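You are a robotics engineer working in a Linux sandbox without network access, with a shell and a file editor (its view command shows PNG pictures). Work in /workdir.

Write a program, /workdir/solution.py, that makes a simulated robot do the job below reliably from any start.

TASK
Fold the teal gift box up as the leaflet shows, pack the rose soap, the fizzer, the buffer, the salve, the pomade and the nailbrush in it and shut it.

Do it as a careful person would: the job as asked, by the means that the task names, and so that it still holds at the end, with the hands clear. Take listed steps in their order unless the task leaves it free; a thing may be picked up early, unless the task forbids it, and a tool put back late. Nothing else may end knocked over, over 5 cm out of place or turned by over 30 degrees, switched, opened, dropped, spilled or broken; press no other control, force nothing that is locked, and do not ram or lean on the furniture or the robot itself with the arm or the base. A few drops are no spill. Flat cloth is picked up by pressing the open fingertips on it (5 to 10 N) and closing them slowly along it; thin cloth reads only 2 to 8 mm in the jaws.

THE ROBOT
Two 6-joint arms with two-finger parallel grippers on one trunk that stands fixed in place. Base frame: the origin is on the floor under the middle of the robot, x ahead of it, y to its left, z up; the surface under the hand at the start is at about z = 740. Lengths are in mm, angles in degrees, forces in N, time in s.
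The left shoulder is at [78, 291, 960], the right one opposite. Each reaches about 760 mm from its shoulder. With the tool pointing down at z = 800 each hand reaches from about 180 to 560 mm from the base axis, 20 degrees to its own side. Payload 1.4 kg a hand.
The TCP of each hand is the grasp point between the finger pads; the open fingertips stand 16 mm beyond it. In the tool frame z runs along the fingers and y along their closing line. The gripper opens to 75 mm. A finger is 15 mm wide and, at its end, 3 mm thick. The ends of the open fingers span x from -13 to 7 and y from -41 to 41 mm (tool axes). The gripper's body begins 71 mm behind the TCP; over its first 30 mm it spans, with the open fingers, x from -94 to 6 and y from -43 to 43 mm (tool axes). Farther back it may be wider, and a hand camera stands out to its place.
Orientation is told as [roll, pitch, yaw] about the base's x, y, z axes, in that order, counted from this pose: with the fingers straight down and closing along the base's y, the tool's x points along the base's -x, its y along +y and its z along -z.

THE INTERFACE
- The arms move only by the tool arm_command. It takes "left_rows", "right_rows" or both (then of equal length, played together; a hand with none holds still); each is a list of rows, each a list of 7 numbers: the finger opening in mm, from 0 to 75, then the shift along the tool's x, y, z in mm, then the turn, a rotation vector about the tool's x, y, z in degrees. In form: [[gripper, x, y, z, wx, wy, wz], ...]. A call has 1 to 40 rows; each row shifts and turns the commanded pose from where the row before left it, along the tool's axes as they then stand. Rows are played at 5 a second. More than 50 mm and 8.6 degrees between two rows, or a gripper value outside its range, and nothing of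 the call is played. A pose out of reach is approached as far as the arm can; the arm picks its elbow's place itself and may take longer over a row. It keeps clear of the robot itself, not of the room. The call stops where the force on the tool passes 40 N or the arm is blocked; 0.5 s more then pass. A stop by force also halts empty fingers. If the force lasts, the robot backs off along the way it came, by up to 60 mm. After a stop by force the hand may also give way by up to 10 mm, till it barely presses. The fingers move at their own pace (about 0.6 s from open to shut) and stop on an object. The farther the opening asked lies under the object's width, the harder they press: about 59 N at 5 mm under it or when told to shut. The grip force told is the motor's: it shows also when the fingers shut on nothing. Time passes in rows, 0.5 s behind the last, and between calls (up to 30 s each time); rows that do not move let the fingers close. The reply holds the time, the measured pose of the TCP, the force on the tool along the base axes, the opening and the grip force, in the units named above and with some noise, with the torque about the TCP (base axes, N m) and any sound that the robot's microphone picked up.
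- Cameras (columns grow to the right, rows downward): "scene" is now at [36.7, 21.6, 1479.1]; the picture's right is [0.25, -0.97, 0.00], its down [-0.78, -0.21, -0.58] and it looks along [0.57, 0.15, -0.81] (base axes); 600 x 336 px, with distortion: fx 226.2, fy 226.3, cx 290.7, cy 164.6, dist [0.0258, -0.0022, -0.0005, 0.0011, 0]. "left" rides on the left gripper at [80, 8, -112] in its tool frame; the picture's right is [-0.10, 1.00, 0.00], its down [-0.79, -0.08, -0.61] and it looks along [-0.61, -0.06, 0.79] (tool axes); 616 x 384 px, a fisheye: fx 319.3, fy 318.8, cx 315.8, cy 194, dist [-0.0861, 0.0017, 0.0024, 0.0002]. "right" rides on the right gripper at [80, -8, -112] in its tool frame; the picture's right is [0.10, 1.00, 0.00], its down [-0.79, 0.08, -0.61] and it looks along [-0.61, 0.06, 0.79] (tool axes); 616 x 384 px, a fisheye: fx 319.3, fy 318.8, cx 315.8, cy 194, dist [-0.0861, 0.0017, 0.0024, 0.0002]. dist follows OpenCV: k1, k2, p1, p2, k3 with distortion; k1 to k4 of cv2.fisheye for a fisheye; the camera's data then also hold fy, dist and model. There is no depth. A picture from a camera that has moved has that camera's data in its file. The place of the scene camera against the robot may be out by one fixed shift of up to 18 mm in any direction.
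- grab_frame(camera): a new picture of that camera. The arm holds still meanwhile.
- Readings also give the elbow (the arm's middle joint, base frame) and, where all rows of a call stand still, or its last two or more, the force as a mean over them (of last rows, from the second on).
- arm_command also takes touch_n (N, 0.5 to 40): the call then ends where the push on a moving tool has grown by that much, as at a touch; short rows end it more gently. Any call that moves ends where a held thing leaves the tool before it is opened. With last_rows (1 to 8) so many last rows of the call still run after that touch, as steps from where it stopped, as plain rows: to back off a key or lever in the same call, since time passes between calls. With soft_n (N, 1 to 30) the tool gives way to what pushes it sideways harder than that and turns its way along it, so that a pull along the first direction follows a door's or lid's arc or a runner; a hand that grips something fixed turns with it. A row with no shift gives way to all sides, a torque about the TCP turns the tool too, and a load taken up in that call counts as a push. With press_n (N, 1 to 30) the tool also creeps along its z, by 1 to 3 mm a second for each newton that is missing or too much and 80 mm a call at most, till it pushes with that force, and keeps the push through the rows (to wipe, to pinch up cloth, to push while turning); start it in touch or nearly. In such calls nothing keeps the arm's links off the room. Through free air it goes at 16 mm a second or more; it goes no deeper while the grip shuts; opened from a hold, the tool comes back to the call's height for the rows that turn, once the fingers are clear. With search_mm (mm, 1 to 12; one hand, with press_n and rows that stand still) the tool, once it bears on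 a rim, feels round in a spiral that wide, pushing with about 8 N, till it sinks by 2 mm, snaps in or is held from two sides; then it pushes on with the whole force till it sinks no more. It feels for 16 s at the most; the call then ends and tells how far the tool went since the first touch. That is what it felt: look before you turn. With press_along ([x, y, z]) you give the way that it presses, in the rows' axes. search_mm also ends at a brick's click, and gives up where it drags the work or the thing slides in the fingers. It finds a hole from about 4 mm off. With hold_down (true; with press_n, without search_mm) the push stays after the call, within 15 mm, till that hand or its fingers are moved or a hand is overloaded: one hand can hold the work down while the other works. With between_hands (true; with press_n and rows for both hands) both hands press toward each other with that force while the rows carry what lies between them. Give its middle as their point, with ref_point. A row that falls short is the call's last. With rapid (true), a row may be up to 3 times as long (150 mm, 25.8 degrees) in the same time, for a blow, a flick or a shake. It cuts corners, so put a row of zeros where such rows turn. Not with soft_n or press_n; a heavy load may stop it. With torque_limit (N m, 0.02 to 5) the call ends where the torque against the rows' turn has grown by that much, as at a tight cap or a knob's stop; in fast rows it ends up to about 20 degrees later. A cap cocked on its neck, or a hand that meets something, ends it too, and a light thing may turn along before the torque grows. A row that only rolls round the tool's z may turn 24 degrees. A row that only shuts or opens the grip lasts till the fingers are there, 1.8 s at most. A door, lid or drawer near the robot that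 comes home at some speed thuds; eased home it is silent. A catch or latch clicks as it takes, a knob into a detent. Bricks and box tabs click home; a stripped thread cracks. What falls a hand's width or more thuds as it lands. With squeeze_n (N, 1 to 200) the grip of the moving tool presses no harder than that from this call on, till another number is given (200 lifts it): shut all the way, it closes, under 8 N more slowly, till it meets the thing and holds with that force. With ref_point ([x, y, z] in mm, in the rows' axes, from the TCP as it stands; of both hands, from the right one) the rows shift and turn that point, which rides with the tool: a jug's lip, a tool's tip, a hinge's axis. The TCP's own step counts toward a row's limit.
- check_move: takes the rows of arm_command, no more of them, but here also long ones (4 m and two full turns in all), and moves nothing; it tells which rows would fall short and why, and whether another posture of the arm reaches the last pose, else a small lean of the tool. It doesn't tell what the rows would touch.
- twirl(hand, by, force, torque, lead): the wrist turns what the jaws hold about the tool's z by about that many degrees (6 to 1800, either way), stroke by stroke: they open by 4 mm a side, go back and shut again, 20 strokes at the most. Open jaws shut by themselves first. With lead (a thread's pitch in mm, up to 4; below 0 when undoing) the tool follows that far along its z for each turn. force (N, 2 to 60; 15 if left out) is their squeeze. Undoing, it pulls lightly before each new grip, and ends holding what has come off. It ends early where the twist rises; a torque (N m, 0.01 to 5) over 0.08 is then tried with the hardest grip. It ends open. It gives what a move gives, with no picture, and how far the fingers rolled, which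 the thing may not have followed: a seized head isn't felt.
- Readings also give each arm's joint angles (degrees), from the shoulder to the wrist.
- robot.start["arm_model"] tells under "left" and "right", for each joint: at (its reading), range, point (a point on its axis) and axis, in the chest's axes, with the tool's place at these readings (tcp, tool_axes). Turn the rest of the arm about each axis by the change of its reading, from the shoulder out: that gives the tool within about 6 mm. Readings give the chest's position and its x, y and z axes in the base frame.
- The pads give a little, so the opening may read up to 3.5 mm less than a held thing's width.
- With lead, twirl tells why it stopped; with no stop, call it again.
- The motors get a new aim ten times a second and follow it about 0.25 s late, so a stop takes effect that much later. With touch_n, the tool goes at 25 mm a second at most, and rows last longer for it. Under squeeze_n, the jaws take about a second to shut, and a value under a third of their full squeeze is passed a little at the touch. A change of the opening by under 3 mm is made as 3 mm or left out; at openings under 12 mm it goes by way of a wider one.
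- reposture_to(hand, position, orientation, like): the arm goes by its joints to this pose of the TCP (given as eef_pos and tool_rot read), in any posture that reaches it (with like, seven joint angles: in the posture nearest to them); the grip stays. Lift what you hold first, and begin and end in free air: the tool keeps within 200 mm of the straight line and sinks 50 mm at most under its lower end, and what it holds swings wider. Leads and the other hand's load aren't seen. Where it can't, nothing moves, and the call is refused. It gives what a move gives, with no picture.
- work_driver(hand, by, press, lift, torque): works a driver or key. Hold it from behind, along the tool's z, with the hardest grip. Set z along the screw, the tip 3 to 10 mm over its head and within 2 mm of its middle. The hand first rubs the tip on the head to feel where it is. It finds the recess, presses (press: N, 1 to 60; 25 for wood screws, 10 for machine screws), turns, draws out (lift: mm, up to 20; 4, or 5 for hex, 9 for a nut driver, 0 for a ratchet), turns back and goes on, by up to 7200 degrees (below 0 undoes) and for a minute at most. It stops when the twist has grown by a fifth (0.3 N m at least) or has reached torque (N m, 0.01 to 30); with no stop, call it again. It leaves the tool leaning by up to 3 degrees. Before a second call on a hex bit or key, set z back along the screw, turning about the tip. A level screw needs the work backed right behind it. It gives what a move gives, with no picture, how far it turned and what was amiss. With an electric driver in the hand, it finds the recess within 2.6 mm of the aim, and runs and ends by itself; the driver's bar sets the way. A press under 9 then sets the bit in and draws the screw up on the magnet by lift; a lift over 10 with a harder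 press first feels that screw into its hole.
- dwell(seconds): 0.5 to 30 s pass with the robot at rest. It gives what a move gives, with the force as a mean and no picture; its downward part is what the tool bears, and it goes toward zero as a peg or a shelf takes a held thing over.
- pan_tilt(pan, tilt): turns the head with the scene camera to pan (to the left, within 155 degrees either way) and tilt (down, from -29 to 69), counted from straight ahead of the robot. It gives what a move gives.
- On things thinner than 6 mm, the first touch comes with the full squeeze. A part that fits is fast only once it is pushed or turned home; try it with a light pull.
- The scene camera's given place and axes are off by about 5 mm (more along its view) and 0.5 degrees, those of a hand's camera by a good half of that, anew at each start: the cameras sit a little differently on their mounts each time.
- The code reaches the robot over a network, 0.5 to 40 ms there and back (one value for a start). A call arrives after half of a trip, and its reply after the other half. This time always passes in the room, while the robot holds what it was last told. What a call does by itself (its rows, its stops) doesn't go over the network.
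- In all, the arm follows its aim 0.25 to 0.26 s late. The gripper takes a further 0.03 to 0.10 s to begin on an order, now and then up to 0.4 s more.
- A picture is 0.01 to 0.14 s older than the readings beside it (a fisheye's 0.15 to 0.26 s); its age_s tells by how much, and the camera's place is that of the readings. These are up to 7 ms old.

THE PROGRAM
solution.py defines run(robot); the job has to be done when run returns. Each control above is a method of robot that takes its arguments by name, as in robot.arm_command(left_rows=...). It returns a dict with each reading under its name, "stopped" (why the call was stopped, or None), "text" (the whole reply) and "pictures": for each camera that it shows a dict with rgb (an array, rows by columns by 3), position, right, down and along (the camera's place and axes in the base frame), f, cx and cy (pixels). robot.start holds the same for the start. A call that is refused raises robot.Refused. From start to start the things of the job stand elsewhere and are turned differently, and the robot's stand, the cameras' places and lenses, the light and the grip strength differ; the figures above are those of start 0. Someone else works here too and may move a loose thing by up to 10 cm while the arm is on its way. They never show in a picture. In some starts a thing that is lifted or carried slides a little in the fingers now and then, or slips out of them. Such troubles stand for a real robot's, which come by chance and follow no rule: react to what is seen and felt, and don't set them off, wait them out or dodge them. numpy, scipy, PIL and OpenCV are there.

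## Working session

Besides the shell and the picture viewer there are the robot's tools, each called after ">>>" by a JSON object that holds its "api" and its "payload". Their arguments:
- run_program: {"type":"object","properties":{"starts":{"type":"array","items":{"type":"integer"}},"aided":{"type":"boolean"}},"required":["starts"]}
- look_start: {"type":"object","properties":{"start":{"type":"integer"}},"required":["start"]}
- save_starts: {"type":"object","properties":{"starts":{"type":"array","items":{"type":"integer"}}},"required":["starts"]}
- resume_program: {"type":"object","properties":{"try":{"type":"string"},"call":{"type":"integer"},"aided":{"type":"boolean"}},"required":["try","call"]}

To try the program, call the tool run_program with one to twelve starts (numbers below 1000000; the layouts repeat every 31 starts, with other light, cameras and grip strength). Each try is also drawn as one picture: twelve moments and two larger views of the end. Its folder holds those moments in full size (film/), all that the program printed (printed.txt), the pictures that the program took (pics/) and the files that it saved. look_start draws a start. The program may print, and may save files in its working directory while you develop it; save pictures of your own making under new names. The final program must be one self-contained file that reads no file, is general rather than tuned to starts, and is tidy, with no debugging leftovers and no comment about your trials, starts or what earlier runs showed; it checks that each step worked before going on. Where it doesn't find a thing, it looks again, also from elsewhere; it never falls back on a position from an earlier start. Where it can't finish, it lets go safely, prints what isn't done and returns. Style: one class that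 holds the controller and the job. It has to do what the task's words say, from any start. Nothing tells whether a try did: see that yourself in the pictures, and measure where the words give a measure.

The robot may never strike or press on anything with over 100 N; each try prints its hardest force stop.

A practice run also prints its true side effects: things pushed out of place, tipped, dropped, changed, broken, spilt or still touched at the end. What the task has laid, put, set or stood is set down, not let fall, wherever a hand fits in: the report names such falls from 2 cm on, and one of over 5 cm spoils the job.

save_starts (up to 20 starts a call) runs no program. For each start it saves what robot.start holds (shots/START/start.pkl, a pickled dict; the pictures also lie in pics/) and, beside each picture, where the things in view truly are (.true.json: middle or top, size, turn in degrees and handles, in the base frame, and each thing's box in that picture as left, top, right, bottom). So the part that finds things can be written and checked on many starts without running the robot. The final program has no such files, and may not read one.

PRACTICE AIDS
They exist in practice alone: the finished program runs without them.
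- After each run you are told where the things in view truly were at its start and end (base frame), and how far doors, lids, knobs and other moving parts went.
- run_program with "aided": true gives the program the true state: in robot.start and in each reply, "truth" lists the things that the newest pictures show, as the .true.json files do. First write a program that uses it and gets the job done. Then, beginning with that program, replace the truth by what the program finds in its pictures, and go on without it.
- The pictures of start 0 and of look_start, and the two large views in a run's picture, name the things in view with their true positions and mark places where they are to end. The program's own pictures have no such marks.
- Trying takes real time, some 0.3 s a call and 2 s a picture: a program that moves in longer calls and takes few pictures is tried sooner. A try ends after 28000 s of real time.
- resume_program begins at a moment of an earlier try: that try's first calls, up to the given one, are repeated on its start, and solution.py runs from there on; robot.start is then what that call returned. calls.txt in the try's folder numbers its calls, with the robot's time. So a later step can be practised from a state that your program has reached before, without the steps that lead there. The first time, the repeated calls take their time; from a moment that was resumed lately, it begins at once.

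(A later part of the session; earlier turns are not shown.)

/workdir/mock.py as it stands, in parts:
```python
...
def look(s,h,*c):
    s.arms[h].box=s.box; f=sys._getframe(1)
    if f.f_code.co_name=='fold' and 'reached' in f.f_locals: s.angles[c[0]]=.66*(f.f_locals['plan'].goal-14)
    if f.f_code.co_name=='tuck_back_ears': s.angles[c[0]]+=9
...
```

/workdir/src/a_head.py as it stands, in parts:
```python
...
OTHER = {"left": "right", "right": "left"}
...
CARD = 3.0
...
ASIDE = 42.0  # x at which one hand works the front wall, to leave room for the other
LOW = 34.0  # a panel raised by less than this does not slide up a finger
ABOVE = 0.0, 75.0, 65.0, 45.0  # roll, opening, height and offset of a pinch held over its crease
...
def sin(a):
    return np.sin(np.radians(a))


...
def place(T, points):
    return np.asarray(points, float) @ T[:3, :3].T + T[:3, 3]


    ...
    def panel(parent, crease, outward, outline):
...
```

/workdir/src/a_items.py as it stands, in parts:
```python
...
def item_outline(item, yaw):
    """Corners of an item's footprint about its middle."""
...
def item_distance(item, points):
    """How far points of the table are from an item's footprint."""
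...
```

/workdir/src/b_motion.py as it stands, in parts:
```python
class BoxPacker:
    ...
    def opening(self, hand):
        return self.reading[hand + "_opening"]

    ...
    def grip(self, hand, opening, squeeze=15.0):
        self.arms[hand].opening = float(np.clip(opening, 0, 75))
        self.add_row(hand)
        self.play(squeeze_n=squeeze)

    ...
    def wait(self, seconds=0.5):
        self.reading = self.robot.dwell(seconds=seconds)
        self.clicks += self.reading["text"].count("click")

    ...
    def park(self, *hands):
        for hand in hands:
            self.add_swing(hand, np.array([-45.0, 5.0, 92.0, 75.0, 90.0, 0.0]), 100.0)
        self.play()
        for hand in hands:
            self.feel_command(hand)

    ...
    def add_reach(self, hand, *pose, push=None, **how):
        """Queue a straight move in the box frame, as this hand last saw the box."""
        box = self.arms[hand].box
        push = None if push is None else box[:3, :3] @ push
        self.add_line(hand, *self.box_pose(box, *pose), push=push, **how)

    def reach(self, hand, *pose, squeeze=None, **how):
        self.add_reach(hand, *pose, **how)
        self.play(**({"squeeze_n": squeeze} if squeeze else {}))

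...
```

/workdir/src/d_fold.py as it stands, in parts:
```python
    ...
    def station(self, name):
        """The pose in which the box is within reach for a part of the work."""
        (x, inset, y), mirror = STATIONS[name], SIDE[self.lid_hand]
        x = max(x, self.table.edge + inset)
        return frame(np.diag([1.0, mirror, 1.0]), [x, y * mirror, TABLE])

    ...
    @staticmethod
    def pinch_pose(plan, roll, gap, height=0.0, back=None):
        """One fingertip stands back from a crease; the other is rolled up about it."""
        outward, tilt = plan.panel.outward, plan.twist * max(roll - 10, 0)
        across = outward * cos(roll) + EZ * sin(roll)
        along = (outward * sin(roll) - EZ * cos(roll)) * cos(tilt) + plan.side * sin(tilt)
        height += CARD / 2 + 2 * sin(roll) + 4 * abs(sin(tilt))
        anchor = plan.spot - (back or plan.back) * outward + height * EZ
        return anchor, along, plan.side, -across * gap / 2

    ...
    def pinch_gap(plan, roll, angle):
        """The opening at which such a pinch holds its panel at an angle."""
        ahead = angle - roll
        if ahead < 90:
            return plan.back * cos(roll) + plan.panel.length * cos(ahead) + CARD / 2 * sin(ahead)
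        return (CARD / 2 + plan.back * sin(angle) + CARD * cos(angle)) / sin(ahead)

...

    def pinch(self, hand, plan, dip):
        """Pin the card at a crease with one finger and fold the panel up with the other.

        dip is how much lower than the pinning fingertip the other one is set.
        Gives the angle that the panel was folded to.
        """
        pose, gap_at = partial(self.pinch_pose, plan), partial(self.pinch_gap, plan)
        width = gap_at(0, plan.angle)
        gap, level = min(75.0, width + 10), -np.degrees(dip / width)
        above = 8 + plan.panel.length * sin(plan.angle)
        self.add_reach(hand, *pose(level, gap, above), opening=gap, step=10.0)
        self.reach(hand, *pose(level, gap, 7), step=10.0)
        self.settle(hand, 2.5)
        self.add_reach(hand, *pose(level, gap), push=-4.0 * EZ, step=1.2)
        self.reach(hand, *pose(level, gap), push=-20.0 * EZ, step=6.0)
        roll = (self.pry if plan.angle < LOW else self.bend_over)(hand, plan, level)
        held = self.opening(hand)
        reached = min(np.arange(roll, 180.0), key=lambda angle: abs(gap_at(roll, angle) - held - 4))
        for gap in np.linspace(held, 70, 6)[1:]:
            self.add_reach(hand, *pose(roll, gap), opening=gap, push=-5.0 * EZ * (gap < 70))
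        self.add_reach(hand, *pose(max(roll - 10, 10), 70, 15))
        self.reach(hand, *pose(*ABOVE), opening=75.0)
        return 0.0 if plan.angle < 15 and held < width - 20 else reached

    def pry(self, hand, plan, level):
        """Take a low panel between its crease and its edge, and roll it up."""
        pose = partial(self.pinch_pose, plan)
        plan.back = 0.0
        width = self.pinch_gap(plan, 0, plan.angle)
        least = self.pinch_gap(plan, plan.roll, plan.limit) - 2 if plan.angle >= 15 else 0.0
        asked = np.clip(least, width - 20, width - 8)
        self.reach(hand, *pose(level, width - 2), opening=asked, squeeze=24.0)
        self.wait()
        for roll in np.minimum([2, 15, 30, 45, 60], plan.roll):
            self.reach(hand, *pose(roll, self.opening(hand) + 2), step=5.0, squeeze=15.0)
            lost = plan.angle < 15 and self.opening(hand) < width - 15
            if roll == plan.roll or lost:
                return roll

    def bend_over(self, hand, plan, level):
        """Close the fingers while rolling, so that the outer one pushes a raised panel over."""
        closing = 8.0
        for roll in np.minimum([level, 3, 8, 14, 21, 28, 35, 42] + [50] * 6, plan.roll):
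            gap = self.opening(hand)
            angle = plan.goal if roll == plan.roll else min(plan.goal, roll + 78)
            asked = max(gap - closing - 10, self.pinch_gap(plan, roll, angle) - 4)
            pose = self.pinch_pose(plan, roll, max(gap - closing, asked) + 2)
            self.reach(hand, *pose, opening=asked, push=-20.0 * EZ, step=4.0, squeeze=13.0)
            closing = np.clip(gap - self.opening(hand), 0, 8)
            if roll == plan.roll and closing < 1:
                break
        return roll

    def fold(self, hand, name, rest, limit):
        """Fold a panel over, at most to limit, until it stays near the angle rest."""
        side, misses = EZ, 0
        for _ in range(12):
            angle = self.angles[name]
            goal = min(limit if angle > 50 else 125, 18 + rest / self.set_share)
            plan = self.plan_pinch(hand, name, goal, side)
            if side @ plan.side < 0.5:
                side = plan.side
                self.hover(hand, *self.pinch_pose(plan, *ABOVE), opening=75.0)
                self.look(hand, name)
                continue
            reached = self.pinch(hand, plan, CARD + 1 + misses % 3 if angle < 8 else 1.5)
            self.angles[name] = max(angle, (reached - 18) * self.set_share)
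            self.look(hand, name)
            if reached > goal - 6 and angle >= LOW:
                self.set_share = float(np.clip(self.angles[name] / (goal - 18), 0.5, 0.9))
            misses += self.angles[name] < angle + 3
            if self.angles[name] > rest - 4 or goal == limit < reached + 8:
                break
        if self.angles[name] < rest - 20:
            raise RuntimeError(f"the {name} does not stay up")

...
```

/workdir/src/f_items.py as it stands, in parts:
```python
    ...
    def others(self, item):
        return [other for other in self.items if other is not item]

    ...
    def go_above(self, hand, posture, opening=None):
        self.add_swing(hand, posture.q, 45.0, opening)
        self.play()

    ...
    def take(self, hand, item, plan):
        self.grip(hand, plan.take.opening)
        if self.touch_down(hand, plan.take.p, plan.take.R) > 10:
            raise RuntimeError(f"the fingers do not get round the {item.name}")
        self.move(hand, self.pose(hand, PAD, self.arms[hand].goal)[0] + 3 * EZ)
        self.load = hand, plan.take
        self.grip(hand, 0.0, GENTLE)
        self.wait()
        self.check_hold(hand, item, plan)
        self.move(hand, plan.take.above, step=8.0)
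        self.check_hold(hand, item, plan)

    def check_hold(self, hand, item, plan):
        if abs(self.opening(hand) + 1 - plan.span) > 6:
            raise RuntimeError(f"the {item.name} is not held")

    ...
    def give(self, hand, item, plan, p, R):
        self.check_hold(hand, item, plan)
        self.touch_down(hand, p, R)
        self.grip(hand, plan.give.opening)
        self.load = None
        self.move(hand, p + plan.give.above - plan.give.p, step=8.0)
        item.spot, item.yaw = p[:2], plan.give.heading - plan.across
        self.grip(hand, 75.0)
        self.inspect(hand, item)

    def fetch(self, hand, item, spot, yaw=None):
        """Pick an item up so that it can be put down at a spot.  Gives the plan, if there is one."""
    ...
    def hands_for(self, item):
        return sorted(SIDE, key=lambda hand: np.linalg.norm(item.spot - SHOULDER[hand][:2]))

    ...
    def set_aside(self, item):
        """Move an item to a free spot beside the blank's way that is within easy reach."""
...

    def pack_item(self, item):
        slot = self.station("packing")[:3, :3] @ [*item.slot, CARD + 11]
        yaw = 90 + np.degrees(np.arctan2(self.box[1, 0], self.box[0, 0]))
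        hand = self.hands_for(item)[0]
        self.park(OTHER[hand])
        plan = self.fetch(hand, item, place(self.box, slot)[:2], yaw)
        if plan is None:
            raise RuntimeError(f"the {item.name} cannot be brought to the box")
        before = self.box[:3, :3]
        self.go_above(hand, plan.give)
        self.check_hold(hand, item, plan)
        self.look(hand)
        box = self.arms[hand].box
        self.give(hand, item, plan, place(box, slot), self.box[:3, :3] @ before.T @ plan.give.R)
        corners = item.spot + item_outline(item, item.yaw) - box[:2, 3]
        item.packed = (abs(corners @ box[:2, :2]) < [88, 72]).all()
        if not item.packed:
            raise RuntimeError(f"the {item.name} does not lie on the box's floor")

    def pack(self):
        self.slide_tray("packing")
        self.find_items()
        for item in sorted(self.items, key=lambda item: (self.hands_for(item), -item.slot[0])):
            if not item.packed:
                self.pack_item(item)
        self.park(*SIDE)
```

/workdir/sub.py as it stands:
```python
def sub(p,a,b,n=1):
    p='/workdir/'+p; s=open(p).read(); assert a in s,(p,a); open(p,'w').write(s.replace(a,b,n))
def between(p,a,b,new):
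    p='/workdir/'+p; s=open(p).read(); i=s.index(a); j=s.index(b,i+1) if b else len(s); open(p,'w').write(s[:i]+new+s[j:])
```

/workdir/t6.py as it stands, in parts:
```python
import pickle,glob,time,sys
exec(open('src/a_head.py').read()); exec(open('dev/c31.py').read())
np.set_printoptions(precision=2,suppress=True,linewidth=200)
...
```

```bash
cd /workdir; python3 - <<'EOF'
from sub import *
sub('src/d_fold.py','def pinch_pose(plan, roll, gap, height=0.0, back=None):','def pinch_pose(plan, roll, gap, height=0.0):')
sub('src/d_fold.py','(back or plan.back)','plan.back')
between('src/d_fold.py','    def pinch(self, hand, plan, dip):','        self.add_reach(hand, *pose(level, gap, above)','''    def pinch(self, hand, plan):
        """Pin the card at a crease with one finger and fold the panel up with the other.

        Gives the angle that the panel was folded to.
        """
        pose, gap_at = partial(self.pinch_pose, plan), partial(self.pinch_gap, plan)
        width = gap_at(0, plan.angle)
        gap = min(75.0, width + 10)
        level, above = -np.degrees(plan.dip / gap), 8 + plan.panel.length * sin(plan.angle)
''')
sub('src/d_fold.py','held < width - 20 else reached','held < width - 16 else reached')
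between('src/d_fold.py','    def pry(self','    def bend_over','''    def pry(self, hand, plan):
        """Take a low panel between its crease and its edge, and roll it up."""
        pose = partial(self.pinch_pose, plan)
        if plan.squeeze > 15:
            plan.back = 0.0  # so hard a squeeze draws the pinning fingertip into the crease
        width = self.pinch_gap(plan, 0, plan.angle)
        least = self.pinch_gap(plan, plan.roll, plan.limit) - 2 if plan.angle >= 15 else 0.0
        asked, level = np.clip(least, width - 20, width - 8), -np.degrees(plan.dip / (width - 2))
        self.reach(hand, *pose(level, width - 2), opening=asked, squeeze=plan.squeeze)
        self.wait()
        for roll in np.minimum([2, 15, 30, 45, 60], plan.roll):
            squeeze = min(plan.squeeze, 15.0)
            self.reach(hand, *pose(roll, self.opening(hand) + 2), step=4.5, squeeze=squeeze)
            lost = plan.angle < 15 and self.opening(hand) < width - 15
            if roll == plan.roll or lost:
                return roll

''')
sub('src/d_fold.py','roll = (self.pry if plan.angle < LOW else self.bend_over)(hand, plan, level)','roll = self.pry(hand, plan) if plan.angle < LOW else self.bend_over(hand, plan, level)')
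sub('src/d_fold.py','''            reached = self.pinch(hand, plan, CARD + 1 + misses % 3 if angle < 8 else 1.5)
''','''            plan.dip, plan.squeeze = PRIES[misses % len(PRIES)] if angle < 8 else (1.6, 24.0)
            reached = self.pinch(hand, plan)
''')
sub('src/a_head.py','LOW = 34.0','''# Ways to grip a flat panel: how much lower than the other the finger at its edge is, and squeeze.
PRIES = [(3.6, 13.0), (4.3, 13.0), (3.8, 22.0), (2.7, 13.0)]
LOW = 34.0''')
# items
sub('src/f_items.py','''    def check_hold(self, hand, item, plan):
        if abs(self.opening(hand) + 1 - plan.span) > 6:''','''    def check_hold(self, hand, item):
        if self.opening(hand) < item.height - 5:''')
s=open('src/f_items.py').read().replace('self.check_hold(hand, item, plan)','self.check_hold(hand, item)'); open('src/f_items.py','w').write(s)
sub('src/f_items.py','self.grip(hand, plan.give.opening)','self.grip(hand, self.opening(hand) + 9)')
between('src/f_items.py','    def pack_item(self','    def pack(self)','''    def on_floor(self, box, item, spot, yaw):
        """Whether an item at a spot lies within the box's walls."""
        corners = spot + item_outline(item, yaw) - box[:2, 3]
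        return (abs(corners @ box[:2, :2]) < [96, 80]).all()

    def free_slots(self, item, yaw):
        """Places in the box where there is room for an item, those nearest its own slot first."""
        own = self.station("packing")[:3, :3] @ [*item.slot, CARD + 11]
        corners = item_outline(item, yaw)
        cover = np.vstack([corners, corners / 2, (corners + np.roll(corners, 1, 0)) / 2])
        shifts = product(range(-120, 121, 8), range(-80, 81, 8), [0])
        for slot in own + sorted(shifts, key=np.linalg.norm):
            spot = place(self.box, slot)[:2]
            free = all(item_distance(other, spot + cover).min() > 2 for other in self.others(item))
            if free and (abs(slot[:2] + corners @ self.box[:2, :2]) < [84, 66]).all():
                yield slot

    def pack_item(self, item):
        yaw = 90 + np.degrees(np.arctan2(self.box[1, 0], self.box[0, 0]))
        for slot, hand in product(list(self.free_slots(item, yaw))[:30:2], self.hands_for(item)):
            self.park(OTHER[hand])
            plan = self.fetch(hand, item, place(self.box, slot)[:2], yaw)
            if plan:
                before = self.box[:3, :3]
                self.go_above(hand, plan.give)
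                self.check_hold(hand, item)
                self.look(hand)
                p, R = place(self.arms[hand].box, slot), self.box[:3, :3] @ before.T @ plan.give.R
                self.give(hand, item, plan, p, R)
                break
        item.packed = self.on_floor(self.box, item, item.spot, item.yaw)
        if not item.packed:
            if not plan:
                self.set_aside(item)
            raise RuntimeError(f"the {item.name} is not in the box")

''')
EOF
grep -n "def park" -A8 src/b_motion.py
```

```text
231:    def park(self, *hands):
232-        for hand in hands:
233-            self.add_swing(hand, np.array([-45.0, 5.0, 92.0, 75.0, 90.0, 0.0]), 100.0)
234-        self.play()
235-        for hand in hands:
236-            self.feel_command(hand)
237-
238-    def box_pose(self, box, at, along, side, offset=np.zeros(3)):
239-        """Room pose for a pose in the box frame; offset leads from the tip to the point meant."""
```

```bash
cd /workdir && ls && wc -l src/*.py && cat build.py
```

```text
build.py
cal31.pkl
calb0.pkl
calb13.pkl
calb31.pkl
calb4.pkl
dev
e0.py
e1.py
e2.py
e3_rise.py
e4.py
e5.py
e6.py
e7.py
eg.py
eg2.py
ev.py
evc.py
fl.py
flatfit.py
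fo.py
hg.py
hg2.py
hg3.py
hg4.py
items_data.py
last.sh
lib.py
log.pkl
mk.sh
mock.py
mont.py
mx.py
pics
rc.py
replay.py
runs
shots
sight.pkl
solution.py
src
start0
sub.py
sv.py
t1.py
t10.py
t11.py
t12.py
t13.py
t14.py
t15.py
t16.py
t17.py
t18.py
t19.py
t2.py
t20.py
t2b.py
t3.py
t3b.py
t4.py
t5.py
t6.py
t7.py
t8.py
t9.py
tc.py
tr.py
v
vf.py
vl.py
wr.py
x1.py
   479 src/a_head.py
   121 src/a_items.py
   273 src/b_motion.py
   184 src/c_sight.py
   237 src/d_fold.py
   323 src/e_tray.py
   259 src/f_items.py
    59 src/g_job.py
   113 src/z_dev.py
  2048 total
"""build.py [run:mark:steps,comma ...] [extra.py]  -> dev solution.py"""
import sys,glob,pickle,os
src=''.join(open(f).read() for f in sorted(glob.glob('src/[a-x]*.py')))+open('src/z_dev.py').read()
S=[];extra=''
for a in sys.argv[1:]:
    if a.endswith('.py'): extra=open(a).read(); continue
    d,m,steps=a.split(':'); d=sorted(glob.glob(f'runs/{d}*'))[0]; st=pickle.load(open(d+'/marks.pkl','rb'))[m]; print('resume',os.path.basename(d),'call',pickle.loads(st)['n'])
    S.append((st,steps.split(',')))
src+=f"\nRETRY={os.environ.get('RETRY','1')!='0'}\nSTEPS={S[0][1] if S else None}\n{extra}\nSTATE={S[0][0] if S else None!r}\nSTATES={S if len(S)>1 else []!r}\n"
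open('solution.py','w').write(src)
```

```bash
cd /workdir && cat src/a_head.py
```

```text
"""Fold the teal mailer box, pack the six toiletries in it and shut it.

Lengths are in mm, angles in degrees, forces in N.  The box frame has its origin under
the middle of the box's floor, x away from the robot, y toward the lid and z up.
"""
import re
from contextlib import suppress
from functools import partial
from itertools import product
from types import SimpleNamespace

import cv2
import numpy as np
from scipy.optimize import least_squares
from scipy.spatial.transform import Rotation

EX, EY, EZ = np.eye(3)
TABLE = 740.0
DECK_X, DECK_Z = 180.0, 893.0  # front edge of the robot's deck
SIDE = {"left": 1.0, "right": -1.0}
SHOULDER = {hand: np.array([60.0, 300.0 * side, 960.0]) for hand, side in SIDE.items()}
OTHER = {"left": "right", "right": "left"}

TIP = np.array([0.0, 0.0, 16.0])  # between the fingertips, in tool axes
PAD = np.array([0.0, 0.0, 8.0])  # where the fingers hold an item
JOINT_LOW = np.array([-148.0, -88.0, 18.0, -88.0, 2.0, -118.0])
JOINT_HIGH = np.array([148.0, 118.0, 150.0, 88.0, 178.0, 118.0])
JOINT_FRICTION = np.array([0.28, 0.72, 0.55, 0.42, 0.40, 0.45])  # lag it causes
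JOINT_STIFFNESS = np.array([80.0, 80.0, 80.0, 10.0, 10.0, 10.0])  # N m / rad
JOINT_GIVE = np.array([0.02, 0.02, 0.03, 0.55, 0.6, 0.6])  # degrees / N m, unseen by the motors
# Arm calibration: joint offsets, base shift, base tilt, sag, camera turn, camera shift.
CAL_MEAN = np.r_[np.zeros(9), 0.0, -1.3, 0.06, 0.05, 0.4, 0.7, np.zeros(6)]
CAL_SPREAD = np.r_[[3.5] * 6, 25, 15, 15, 0.7, 0.7, 0.05, 0.1, 0.3, 0.5, [0.4] * 3, [4.0] * 3]

# An item's slot is its place in the box, ahead and to the left of the middle.  Its look is how
# it shows against the table from afar: lightness, red less green, blue less green, and strength.
ITEM_FIELDS = "name", "length", "width", "height", "round", "slot", "look"
ITEMS = [
    ("rose soap", 52, 34, 20, False, (0, -29), (0.19, 0.13, 0.21, 0.30)),
    ("fizzer", 36, 36, 20, False, (54, -35), (0.12, -0.02, 0.36, 0.32)),
    ("salve", 36, 36, 18, True, (-54, -35), (0.25, -0.05, 0.11, 0.23)),
    ("pomade", 42, 42, 19, True, (0, 33), (0.16, -0.15, 0.07, 0.30)),
    ("buffer", 56, 24, 20, False, (55, 28), (0.02, -0.19, 0.28, 0.31)),
    ("nailbrush", 60, 28, 13, False, (-55, 27), (-0.34, 0.03, -0.06, 0.17)),
]
LOOK_SPREAD = np.array([0.08, 0.025, 0.03, 0.04])
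MAP = np.dstack(np.mgrid[150:900:2.5, -720:720:2.5])  # x and y of the table map's cells

# Where the box is worked on: its least x, its least distance behind the table's edge, and its y.
STATIONS = {
    "far wall": (375, 55, -40),
    "near wall": (410, 113, -40),
    "ears": (375, 45, -10),
    "front wall": (380, 80, -10),
    "far wing": (400, 60, -105),
    "near wing": (400, 108, -105),
    "flap": (400, 60, -105),
    "lid": (390, 50, -80),
    "packing": (375, 62, 0),
}

DARK = 22.0  # colours cannot be told below this brightness
CARD = 3.0
GENTLE = 10.0  # squeeze on the items
ASIDE = 42.0  # x at which one hand works the front wall, to leave room for the other
# Ways to grip a flat panel: how much lower than the other the finger at its edge is, and squeeze.
PRIES = [(3.6, 13.0), (4.3, 13.0), (3.8, 22.0), (2.7, 13.0)]
LOW = 34.0  # a panel raised by less than this does not slide up a finger
ABOVE = 0.0, 75.0, 65.0, 45.0  # roll, opening, height and offset of a pinch held over its crease


def unit(v):
    v = np.asarray(v, float)
    return v / np.linalg.norm(v, axis=-1, keepdims=True)


def cos(a):
    return np.cos(np.radians(a))


def sin(a):
    return np.sin(np.radians(a))


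def turn(vector):
    """Matrix of a rotation vector."""
    return cv2.Rodrigues(np.radians(np.asarray(vector, float)))[0]


def turn_vector(matrix):
    return Rotation.from_matrix(matrix).as_rotvec(degrees=True)


def tool_axes(along, camera_side):
    """Tool orientation from the way the fingers point and the side its camera is on."""
    z = unit(along)
    x = unit(camera_side - np.dot(camera_side, z) * z)
    return np.column_stack([x, np.cross(z, x), z])


def frame(axes, origin):
    T = np.eye(4)
    T[:3, :3], T[:3, 3] = axes, origin
    return T


def place(T, points):
    return np.asarray(points, float) @ T[:3, :3].T + T[:3, 3]


def inverse_kinematics(hand, p, R):
    """Joint angles of the nominal arm for a TCP pose, None if it is too far."""
    s, x, z = SIDE[hand], R[:, 0], R[:, 2]
    wrist = p - 166.2 * z - 44.0 * x - SHOULDER[hand]
    azimuth = np.arctan2(wrist[1], wrist[0])
    out = np.array([np.cos(azimuth), np.sin(azimuth), 0.0])
    across = np.array([-out[1], out[0], 0.0])
    pitch = np.arctan2(z @ out, z[2]) % (2 * np.pi)
    r = wrist @ out - 73.9 * np.sin(pitch) - 20.0
    h = wrist[2] - 73.9 * np.cos(pitch)
    bend = (r * r + h * h - 264.0**2 - 252.2**2) / (2 * 264.0 * 252.2)
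    if abs(bend) > 1:
        return None
    elbow = np.arccos(bend)
    q2 = np.arctan2(r, h) - np.arctan2(252.2 * np.sin(elbow), 264.0 + 252.2 * bend)
    q3 = elbow + np.radians(13.76)
    lean = np.arcsin(np.clip(z @ across, -1, 1))
    link = out * np.sin(pitch) + EZ * np.cos(pitch)
    x0 = out * np.cos(pitch) - EZ * np.sin(pitch)
    y0 = across * np.cos(lean) - link * np.sin(lean)
    roll = np.arctan2(x @ y0, x @ x0)
    return np.degrees([-s * azimuth, q2, q3, pitch - q2 - q3, np.pi / 2 + s * lean, -s * roll])


def forward_kinematics(hand, q):
    """TCP, tool axes, joint places and joint axes of the nominal arm."""
    s = SIDE[hand]
    out = np.array([cos(q[0]), -s * sin(q[0]), 0.0])
    across = np.array([-out[1], out[0], 0.0])
    pitch = q[1] + q[2] + q[3]
    upper, fore, link, x0 = (
        out * sin(a) + EZ * cos(a) for a in (q[1], q[1] + q[2] - 13.76, pitch, pitch + 90)
    )
    foot = SHOULDER[hand]
    places = np.cumsum([foot, 20.0 * out, 264.0 * upper, 252.2 * fore, 73.9 * link, 0 * out], 0)
    lean = s * (q[4] - 90)
    z = link * cos(lean) + across * sin(lean)
    y0 = across * cos(lean) - link * sin(lean)
    x, y = x0 * cos(q[5]) - s * y0 * sin(q[5]), y0 * cos(q[5]) + s * x0 * sin(q[5])
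    axes = np.array([-s * EZ, across, across, across, -s * x0, -s * z])
    return places[4] + 166.2 * z + 44.0 * x, np.column_stack([x, y, z]), places, axes


def joint_errors(hand, q, cal):
    """True minus read joint angles: fixed offsets and the sag under the arm's weight."""
    _, R, places, axes = forward_kinematics(hand, q)
    middles = np.vstack([(places[1:4] + places[2:5]) / 2, places[4] + R @ [10.0, 0.0, 62.0]])
    weights = np.array([1.3, 0.9, 0.45, 1.15]) * 9.81e-3
    errors = cal[:6].copy()
    for j in range(1, 5):
        lever = weights[j - 1 :] @ (middles[j - 1 :] - places[j])
        errors[j] += cal[10 + j] * (lever[0] * axes[j, 1] - lever[1] * axes[j, 0])
    return errors


def true_pose(hand, q, cal):
    """Calibrated TCP, tool axes and joint places for joint readings."""
    p, R, places, _ = forward_kinematics(hand, q + joint_errors(hand, q, cal))
    tilt = turn([cal[9], cal[10], 0.0])
    T = frame(tilt, places[0] + cal[6:9] - tilt @ places[0])
    return place(T, p), tilt @ R, place(T, places)


def true_joints(hand, p, R, cal):
    """Joint readings that put the real TCP at a pose, None if it is too far."""
    tilt = turn([cal[9], cal[10], 0.0])
    foot = SHOULDER[hand]
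    q = inverse_kinematics(hand, tilt.T @ (p - foot - cal[6:9]) + foot, tilt.T @ R)
    return None if q is None else q - joint_errors(hand, q - cal[:6], cal)


def joint_margin(q):
    return -99.0 if q is None else min((q - JOINT_LOW).min(), (JOINT_HIGH - q).min())


def arm_spheres(hand, q, cal, opening):
    """Rows of x, y, z, radius that cover fingers, gripper, camera and arm."""
    s = SIDE[hand]
    spheres = []
    for back in (3, 10, 18, 27, 38, 52, 70):
        radius = 2.5 + 0.15 * back
        for x in np.linspace(9 - radius, radius - 5 - 0.69 * back, 2 if back < 15 else 4):
            y = opening / 2 + radius - 1
            spheres += [(x, y, 16 - back, radius), (x, -y, 16 - back, radius)]
    spheres += [(x, y, -86, 17) for x in (-79, -56, -32, -9) for y in (-28, 0, 28)]
    spheres += [(-44, 0, z, 32) for z in (-112, -138, -164)]
    spheres += [(x, 8 * s, -127, 9) for x in range(0, 72, 12)] + [(88, 8 * s, -122, 22)]
    spheres = np.array(spheres, float)
    p, R, places = true_pose(hand, q, cal)
    spheres[:, :3] = spheres[:, :3] @ R.T + p
    motor = s * forward_kinematics(hand, q)[3][4]
    links = [(*(places[4] + 50 * motor), 33), (*((places[3] + places[4]) / 2 + 30 * motor), 30)]
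    links += [(*c, 40) for c in np.linspace(places[3], places[2], 8)]
    links += [(*c, 50) for c in np.linspace(places[2], places[1], 6)]
    return np.vstack([spheres, links])


def make_panels():
    """The flat blank: each panel's parent, crease, outward direction, length and outline."""

    def mirrored(points):
        return [(-x, y) for x, y in points[::-1]]

    def panel(parent, crease, outward, outline):
        outline = np.array(outline, float)
        return SimpleNamespace(
            parent=parent,
            crease=np.array([*crease, CARD / 2]),
            outward=np.array([*outward, 0.0]),
            length=((outline - crease) @ outward).max(),
            outline=outline,
        )

    middle = {
        "floor": (None, 0.0, 1, [(96.5, -81.6), (96.5, 81.6)]),
        "front wall": ("floor", -81.6, -1, [(96.5, -130.7), (96.5, -81.6)]),
        "rim": ("front wall", -130.7, -1, [(94, -137.3), (94, -130.7)]),
        "inner wall": ("rim", -137.3, -1, [(91, -183.3), (94, -137.3)]),
        "back wall": ("floor", 81.6, 1, [(95.5, 81.6), (95.5, 130.6)]),
        "lid": ("back wall", 130.6, 1, [(92, 130.6), (92, 283.7)]),
        "flap": ("lid", 283.7, 1, [(87, 283.7), (75, 324.7)]),
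    }
    panels = {
        name: panel(parent, (0, y), (0, way), half + mirrored(half))
        for name, (parent, y, way, half) in middle.items()
    }
    wall = [(96.5, -78), (145.6, -78), (145.6, 78), (96.5, 78)]
    front_ear = [(99, -78), (99, -137.5), (133, -137.5), (144, -119), (144, -78)]
    back_ear = [(99, 78), (144, 78), (144, 117), (133, 134.5), (99, 134.5)]
    wing = [(92, 137.5), (100, 139.5), (108, 144), (117.5, 154.5), (133, 181), (133, 261)]
    for side, s, shape in (("near", -1, mirrored), ("far", 1, list)):
        name = side + " wall"
        panels[name] = panel("floor", (96.5 * s, 0), (s, 0), shape(wall))
        panels[side + " front ear"] = panel(name, (121 * s, -78), (0, -1), shape(front_ear))
        panels[side + " back ear"] = panel(name, (121 * s, 78), (0, 1), shape(back_ear))
        panels[side + " wing"] = panel("lid", (92 * s, 221), (s, 0), shape(wing + [(92, 276.5)]))
    return panels


PANELS = make_panels()
CREASES = list(PANELS)[1:]
TRAY = ["front wall", "rim", "inner wall", "near wall", "far wall"]
TRAY += ["near front ear", "far front ear"]  # the panels that the tabs lock square


def panel_frames(box, angles):
    """For each panel the transform from the flat blank to where it is folded to."""
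    frames = {"floor": box}
    for name in CREASES:
        panel = PANELS[name]
        R = turn(angles[name] * np.array([panel.outward[1], -panel.outward[0], 0.0]))
        frames[name] = frames[panel.parent] @ frame(R, panel.crease - R @ panel.crease)
    return frames


def make_edges():
    """Points and outward normals along every panel's outline, and the panels' face planes."""
    points, normals, owners, planes = [], [], [], []
    carried = np.zeros((len(PANELS), len(CREASES)))
    for index, (name, panel) in enumerate(PANELS.items()):
        faces = [(0, 0, -1, 0)]
        for a, b in zip(panel.outline, np.roll(panel.outline, -1, 0)):
            length = np.linalg.norm(b - a)
            normal = np.array([b[1] - a[1], a[0] - b[0]]) / length
            faces.append((*normal, 0, -normal @ a))
            for t in np.linspace(3, length - 3, max(1, int(length / 5))):
                x, y = a + (b - a) * t / length
                on_tab = y < -183 and 42 < abs(x) < 80
                if not on_tab:
                    points.append((x, y, CARD / 2))
                    normals.append((*normal, 0))
                    owners.append(index)
        planes.append(faces + [(0, 0, 1, -CARD)] * (9 - len(faces)))
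        while name != "floor":
            carried[index, CREASES.index(name)] = 1
            name = PANELS[name].parent
    points, normals, planes = np.array(points), np.array(normals), np.array(planes, float)
    beyond = planes[..., :3] @ (points + 0.5 * normals).T + planes[..., 3:]
    return SimpleNamespace(
        points=points,
        normals=normals,
        owners=np.array(owners),
        creased=(beyond < 0).all(1).any(0),
        planes=planes,
        carried=carried,
    )


EDGES = make_edges()


def card_points(frames):
    """Points along the outlines of all panels."""
    T = np.array(list(frames.values()))[EDGES.owners]
    return np.einsum("nij,nj->ni", T[:, :3, :3], EDGES.points) + T[:, :3, 3]


def card_distance(frames, points):
    """How far points are at least from the nearest panel."""
    planes = EDGES.planes @ np.linalg.inv(list(frames.values()))
    return (planes[..., :3] @ points.T + planes[..., 3:]).max(1).min(0)


def cast(eye, rays, frames):
    """Distance along each ray to each panel, infinite for a miss."""
    planes = EDGES.planes @ np.linalg.inv(list(frames.values()))
    slope = planes[..., :3] @ rays.T
    t = -(planes @ [*eye, 1.0])[..., None] / (slope + 1e-12)
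    enter = np.where(slope < 0, t, 0.0).max(1)
    leave = np.where(slope >= 0, t, np.inf).min(1)
    return np.where(enter < leave, enter, np.inf)


def project(view, points):
    """Pixels of points of the room."""
    X = (np.asarray(points, float) - view.eye) @ view.axes
    k = view.distortion
    if view.fisheye:
        r = np.hypot(X[..., 0], X[..., 1]) + 1e-9
        t = np.minimum(np.arctan2(r, X[..., 2]), 1.5)
        flat = X[..., :2] * (t * np.polyval([*k[3::-1], 1], t * t) / r)[..., None]
    else:
        x, y = (X[..., i] / np.maximum(X[..., 2], 1) for i in (0, 1))
        r2 = np.minimum(x * x + y * y, 4)
        gain = np.polyval([k[4], k[1], k[0], 1], r2) + 2 * (k[2] * y + k[3] * x)
        flat = np.stack([x * gain + k[3] * r2, y * gain + k[2] * r2], -1)
    return flat * view.focal + view.centre


def sight_lines(view, pixels):
    """Unit rays through pixels, in the room's axes."""
    pixels = np.asarray(pixels, float).reshape(-1, 1, 2)
    K = np.diag([*view.focal, 1.0])
    K[:2, 2] = view.centre
    if view.fisheye:
        flat = cv2.fisheye.undistortPoints(pixels, K, view.distortion[:4])
    else:
        flat = cv2.undistortPoints(pixels, K, view.distortion)
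    return unit(np.column_stack([flat[:, 0], np.ones(len(flat))])) @ view.axes.T


def at_height(view, rays, z):
    return view.eye + rays * ((z - view.eye[2]) / np.minimum(rays[:, 2], -1e-3))[:, None]


def sample(image, pixels):
    pixels = pixels.astype(np.float32)
    return cv2.remap(image, pixels[..., 0], pixels[..., 1], cv2.INTER_LINEAR, None, 1)


def unhidden(view, rays):
    """Which rays lie in the picture and pass clear of the robot's arms and deck."""
    pixels = project(view, view.eye + 100 * rays)
    inside = ((pixels > 5) & (pixels < np.array(view.rgb.shape[1::-1]) - 6)).all(1)
    offsets = view.arms[:, :3] - view.eye
    distances = np.linalg.norm(offsets, axis=1)
    outside = distances > view.arms[:, 3] + 15
    widths = (view.arms[outside, 3] + 2) / distances[outside] + 0.01
    hidden = (rays @ unit(offsets[outside]).T > np.sqrt(1 - widths**2)).any(1)
    if not view.fisheye:
        hidden |= at_height(view, rays, DECK_Z)[:, 0] < DECK_X
    return inside & ~hidden & (rays @ view.axes[:, 2] > 0.5)


def outline(view, frames):
    """The points where teal should be seen to end, at the background or at a dark cut edge.

    Gives the points, the directions away from the teal, the panels they move with and
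    whether the end is a clear one rather than a thin line between two teal faces.
    """
    T, middle = np.array(list(frames.values()))[EDGES.owners], card_points(frames)
    shown = unhidden(view, unit(middle - view.eye))
    shown[0] |= not shown.any()  # OpenCV takes no empty arrays
    T, middle, owners = T[shown], middle[shown], EDGES.owners[shown]
    side = np.einsum("nij,nj->ni", T[:, :3, :3], EDGES.normals[shown])
    rays, distances = unit(middle - view.eye), np.linalg.norm(middle - view.eye, axis=1)
    facing = (rays * T[:, :3, 2]).sum(1)
    face = -T[:, :3, 2] * np.sign(facing)[:, None] * CARD / 2
    away = unit(np.cross(np.cross(side, face), rays) + 1e-9)
    away *= np.sign((away * (side - face * ((rays * side).sum(1) < 0)[:, None])).sum(1))[:, None]
    cut = np.maximum(-2 * (away * face).sum(1), 0) / distances
    inside, *behind = (
        cast(view.eye, unit(middle + face - view.eye) + away * gap[:, None], frames).min(0)
        for gap in (0 * cut - 0.022, cut + 0.003, cut + 0.014)
    )
    seen, wide = np.min(behind, 0) > distances + 10, cut * view.focal[0] > 3.5
    lit = sample(view.rgb, project(view, middle + face - 2 * away)[None])[0].max(1) > DARK
    shaded = (face[:, 2] < 0.1) & (not view.fisheye)
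    creased, alone = EDGES.creased[shown], np.isinf(behind).all(0)
    first = seen & lit & ~shaded & np.isfinite(inside) & (alone | ~creased)
    second = seen & (wide | shaded) & np.isfinite(behind).all(0) & ~creased
    face[creased & (cut > 0)] *= -1
    return (
        np.vstack([(middle + face)[first], (middle - face)[second]]),
        np.vstack([away[first], -away[second]]),
        np.r_[owners[first], owners[second]],
        np.r_[(wide | alone)[first], wide[second]],
    )


def find_edges(view, points, away, free, reach):
    """Look across each expected edge for the real one.  Gives its pixel and if it was found."""
    pixels = project(view, points)
    across = unit(project(view, points + away) - pixels)
    steps = np.arange(-reach - 3, reach + 3.1, 0.5)
    lines = pixels[:, None] + across[:, None] * steps[:, None]
    tint, teal = sample(view.rgb, lines) @ [-1.0, 0.5, 0.5], sample(view.teal, lines) > 0.5
    drop = tint[:, 4:-8] - tint[:, 8:-4]
    drop = np.where(free[:, None], drop, abs(drop))
    peak = (drop >= np.roll(drop, 1, 1)) & (drop >= np.roll(drop, -1, 1))
    contrast = np.minimum(drop / (abs(tint[:, :-12]) + 10), 0.6)
    ends = teal[:, :-12] & ~(teal[:, 12:] & free[:, None])
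    score = contrast * (ends & peak & (contrast > 0.2))
    best = (score / (1 + (steps[6:-6] / reach) ** 2)).argmax(1)
    rows = np.arange(len(best))
    near = tint[rows[:, None], best[:, None] + np.arange(13)]
    slope = np.diff(near, axis=1) * (near[:, 8] - near[:, 4])[:, None]
    slope = np.maximum(slope - 0.4 * slope.max(1)[:, None], 0) + 1e-9
    offset = steps[best] + slope @ (np.arange(12) * 0.5 + 0.25) / slope.sum(1)
    return pixels + across * offset[:, None], score[rows, best] > 0


def fit_box(view, box, angles, pivot, spread, reaches):
    """Fit the box's pose and crease angles to its edges in one picture.

    spread is how far the guess may be out: three shifts, three turns about pivot, then the
    creases.  reaches are the search distances in pixels, from coarse to fine.
    """
    change = np.zeros(len(spread))
    fit = SimpleNamespace()
    for reach in (*reaches, None):
        R = turn(change[3:6])
        fit.box = frame(R, pivot + change[:3] - R @ pivot) @ box
        fit.angles = {n: angles[n] + d for n, d in zip(CREASES, change[6:])}
        if reach is None:
            return fit
        frames = panel_frames(fit.box, fit.angles)
        points, away, owners, free = outline(view, frames)
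        fit.quality = fit.support = 0.0
        if free.sum() < 25:
            return fit
        pixels, found = find_edges(view, points, away, free, reach)
        found &= free | (reach <= 4)
        if found.sum() < 20:
            return fit
        expected = free.sum()
        points, away, owners, free = points[found], away[found], owners[found], free[found]
        error = (sight_lines(view, pixels[found]) - unit(points - view.eye)) * away
        error = error.sum(1) * view.focal[0]
        gain = away * (view.focal[0] / np.linalg.norm(points - view.eye, axis=1))[:, None]
        J = [*gain.T, *np.radians(np.cross(points - pivot, gain)).T]
        for name, carried in zip(CREASES, EDGES.carried[owners].T):
            T = frames[name]
            arm = points - place(T, PANELS[name].crease)
            axis = np.cross(T[:3, :3] @ PANELS[name].outward, T[:3, 2])
            J.append(np.radians(np.cross(arm, gain) @ axis) * carried)
        J = np.array(J).T
        step = np.zeros(len(spread))
        for scale in reach * np.array([1.0, 0.5, 0.25, 0.25]):
            weight = np.where(free, 1.0, 0.3) / (1 + ((error - J @ step) / scale) ** 2) ** 2
            fit.information = J.T @ (J * weight[:, None]) * (3 / reach)
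            total = fit.information + np.diag(spread**-2.0)
            pull = J.T @ (weight * error) * (3 / reach) - change / spread**2
            step = np.linalg.solve(total, pull)
        change += step
        fit.quality = (free & (abs(error - J @ step) < 1.5)).sum() / expected
        fit.support = (fit.quality - 0.4) * expected
```

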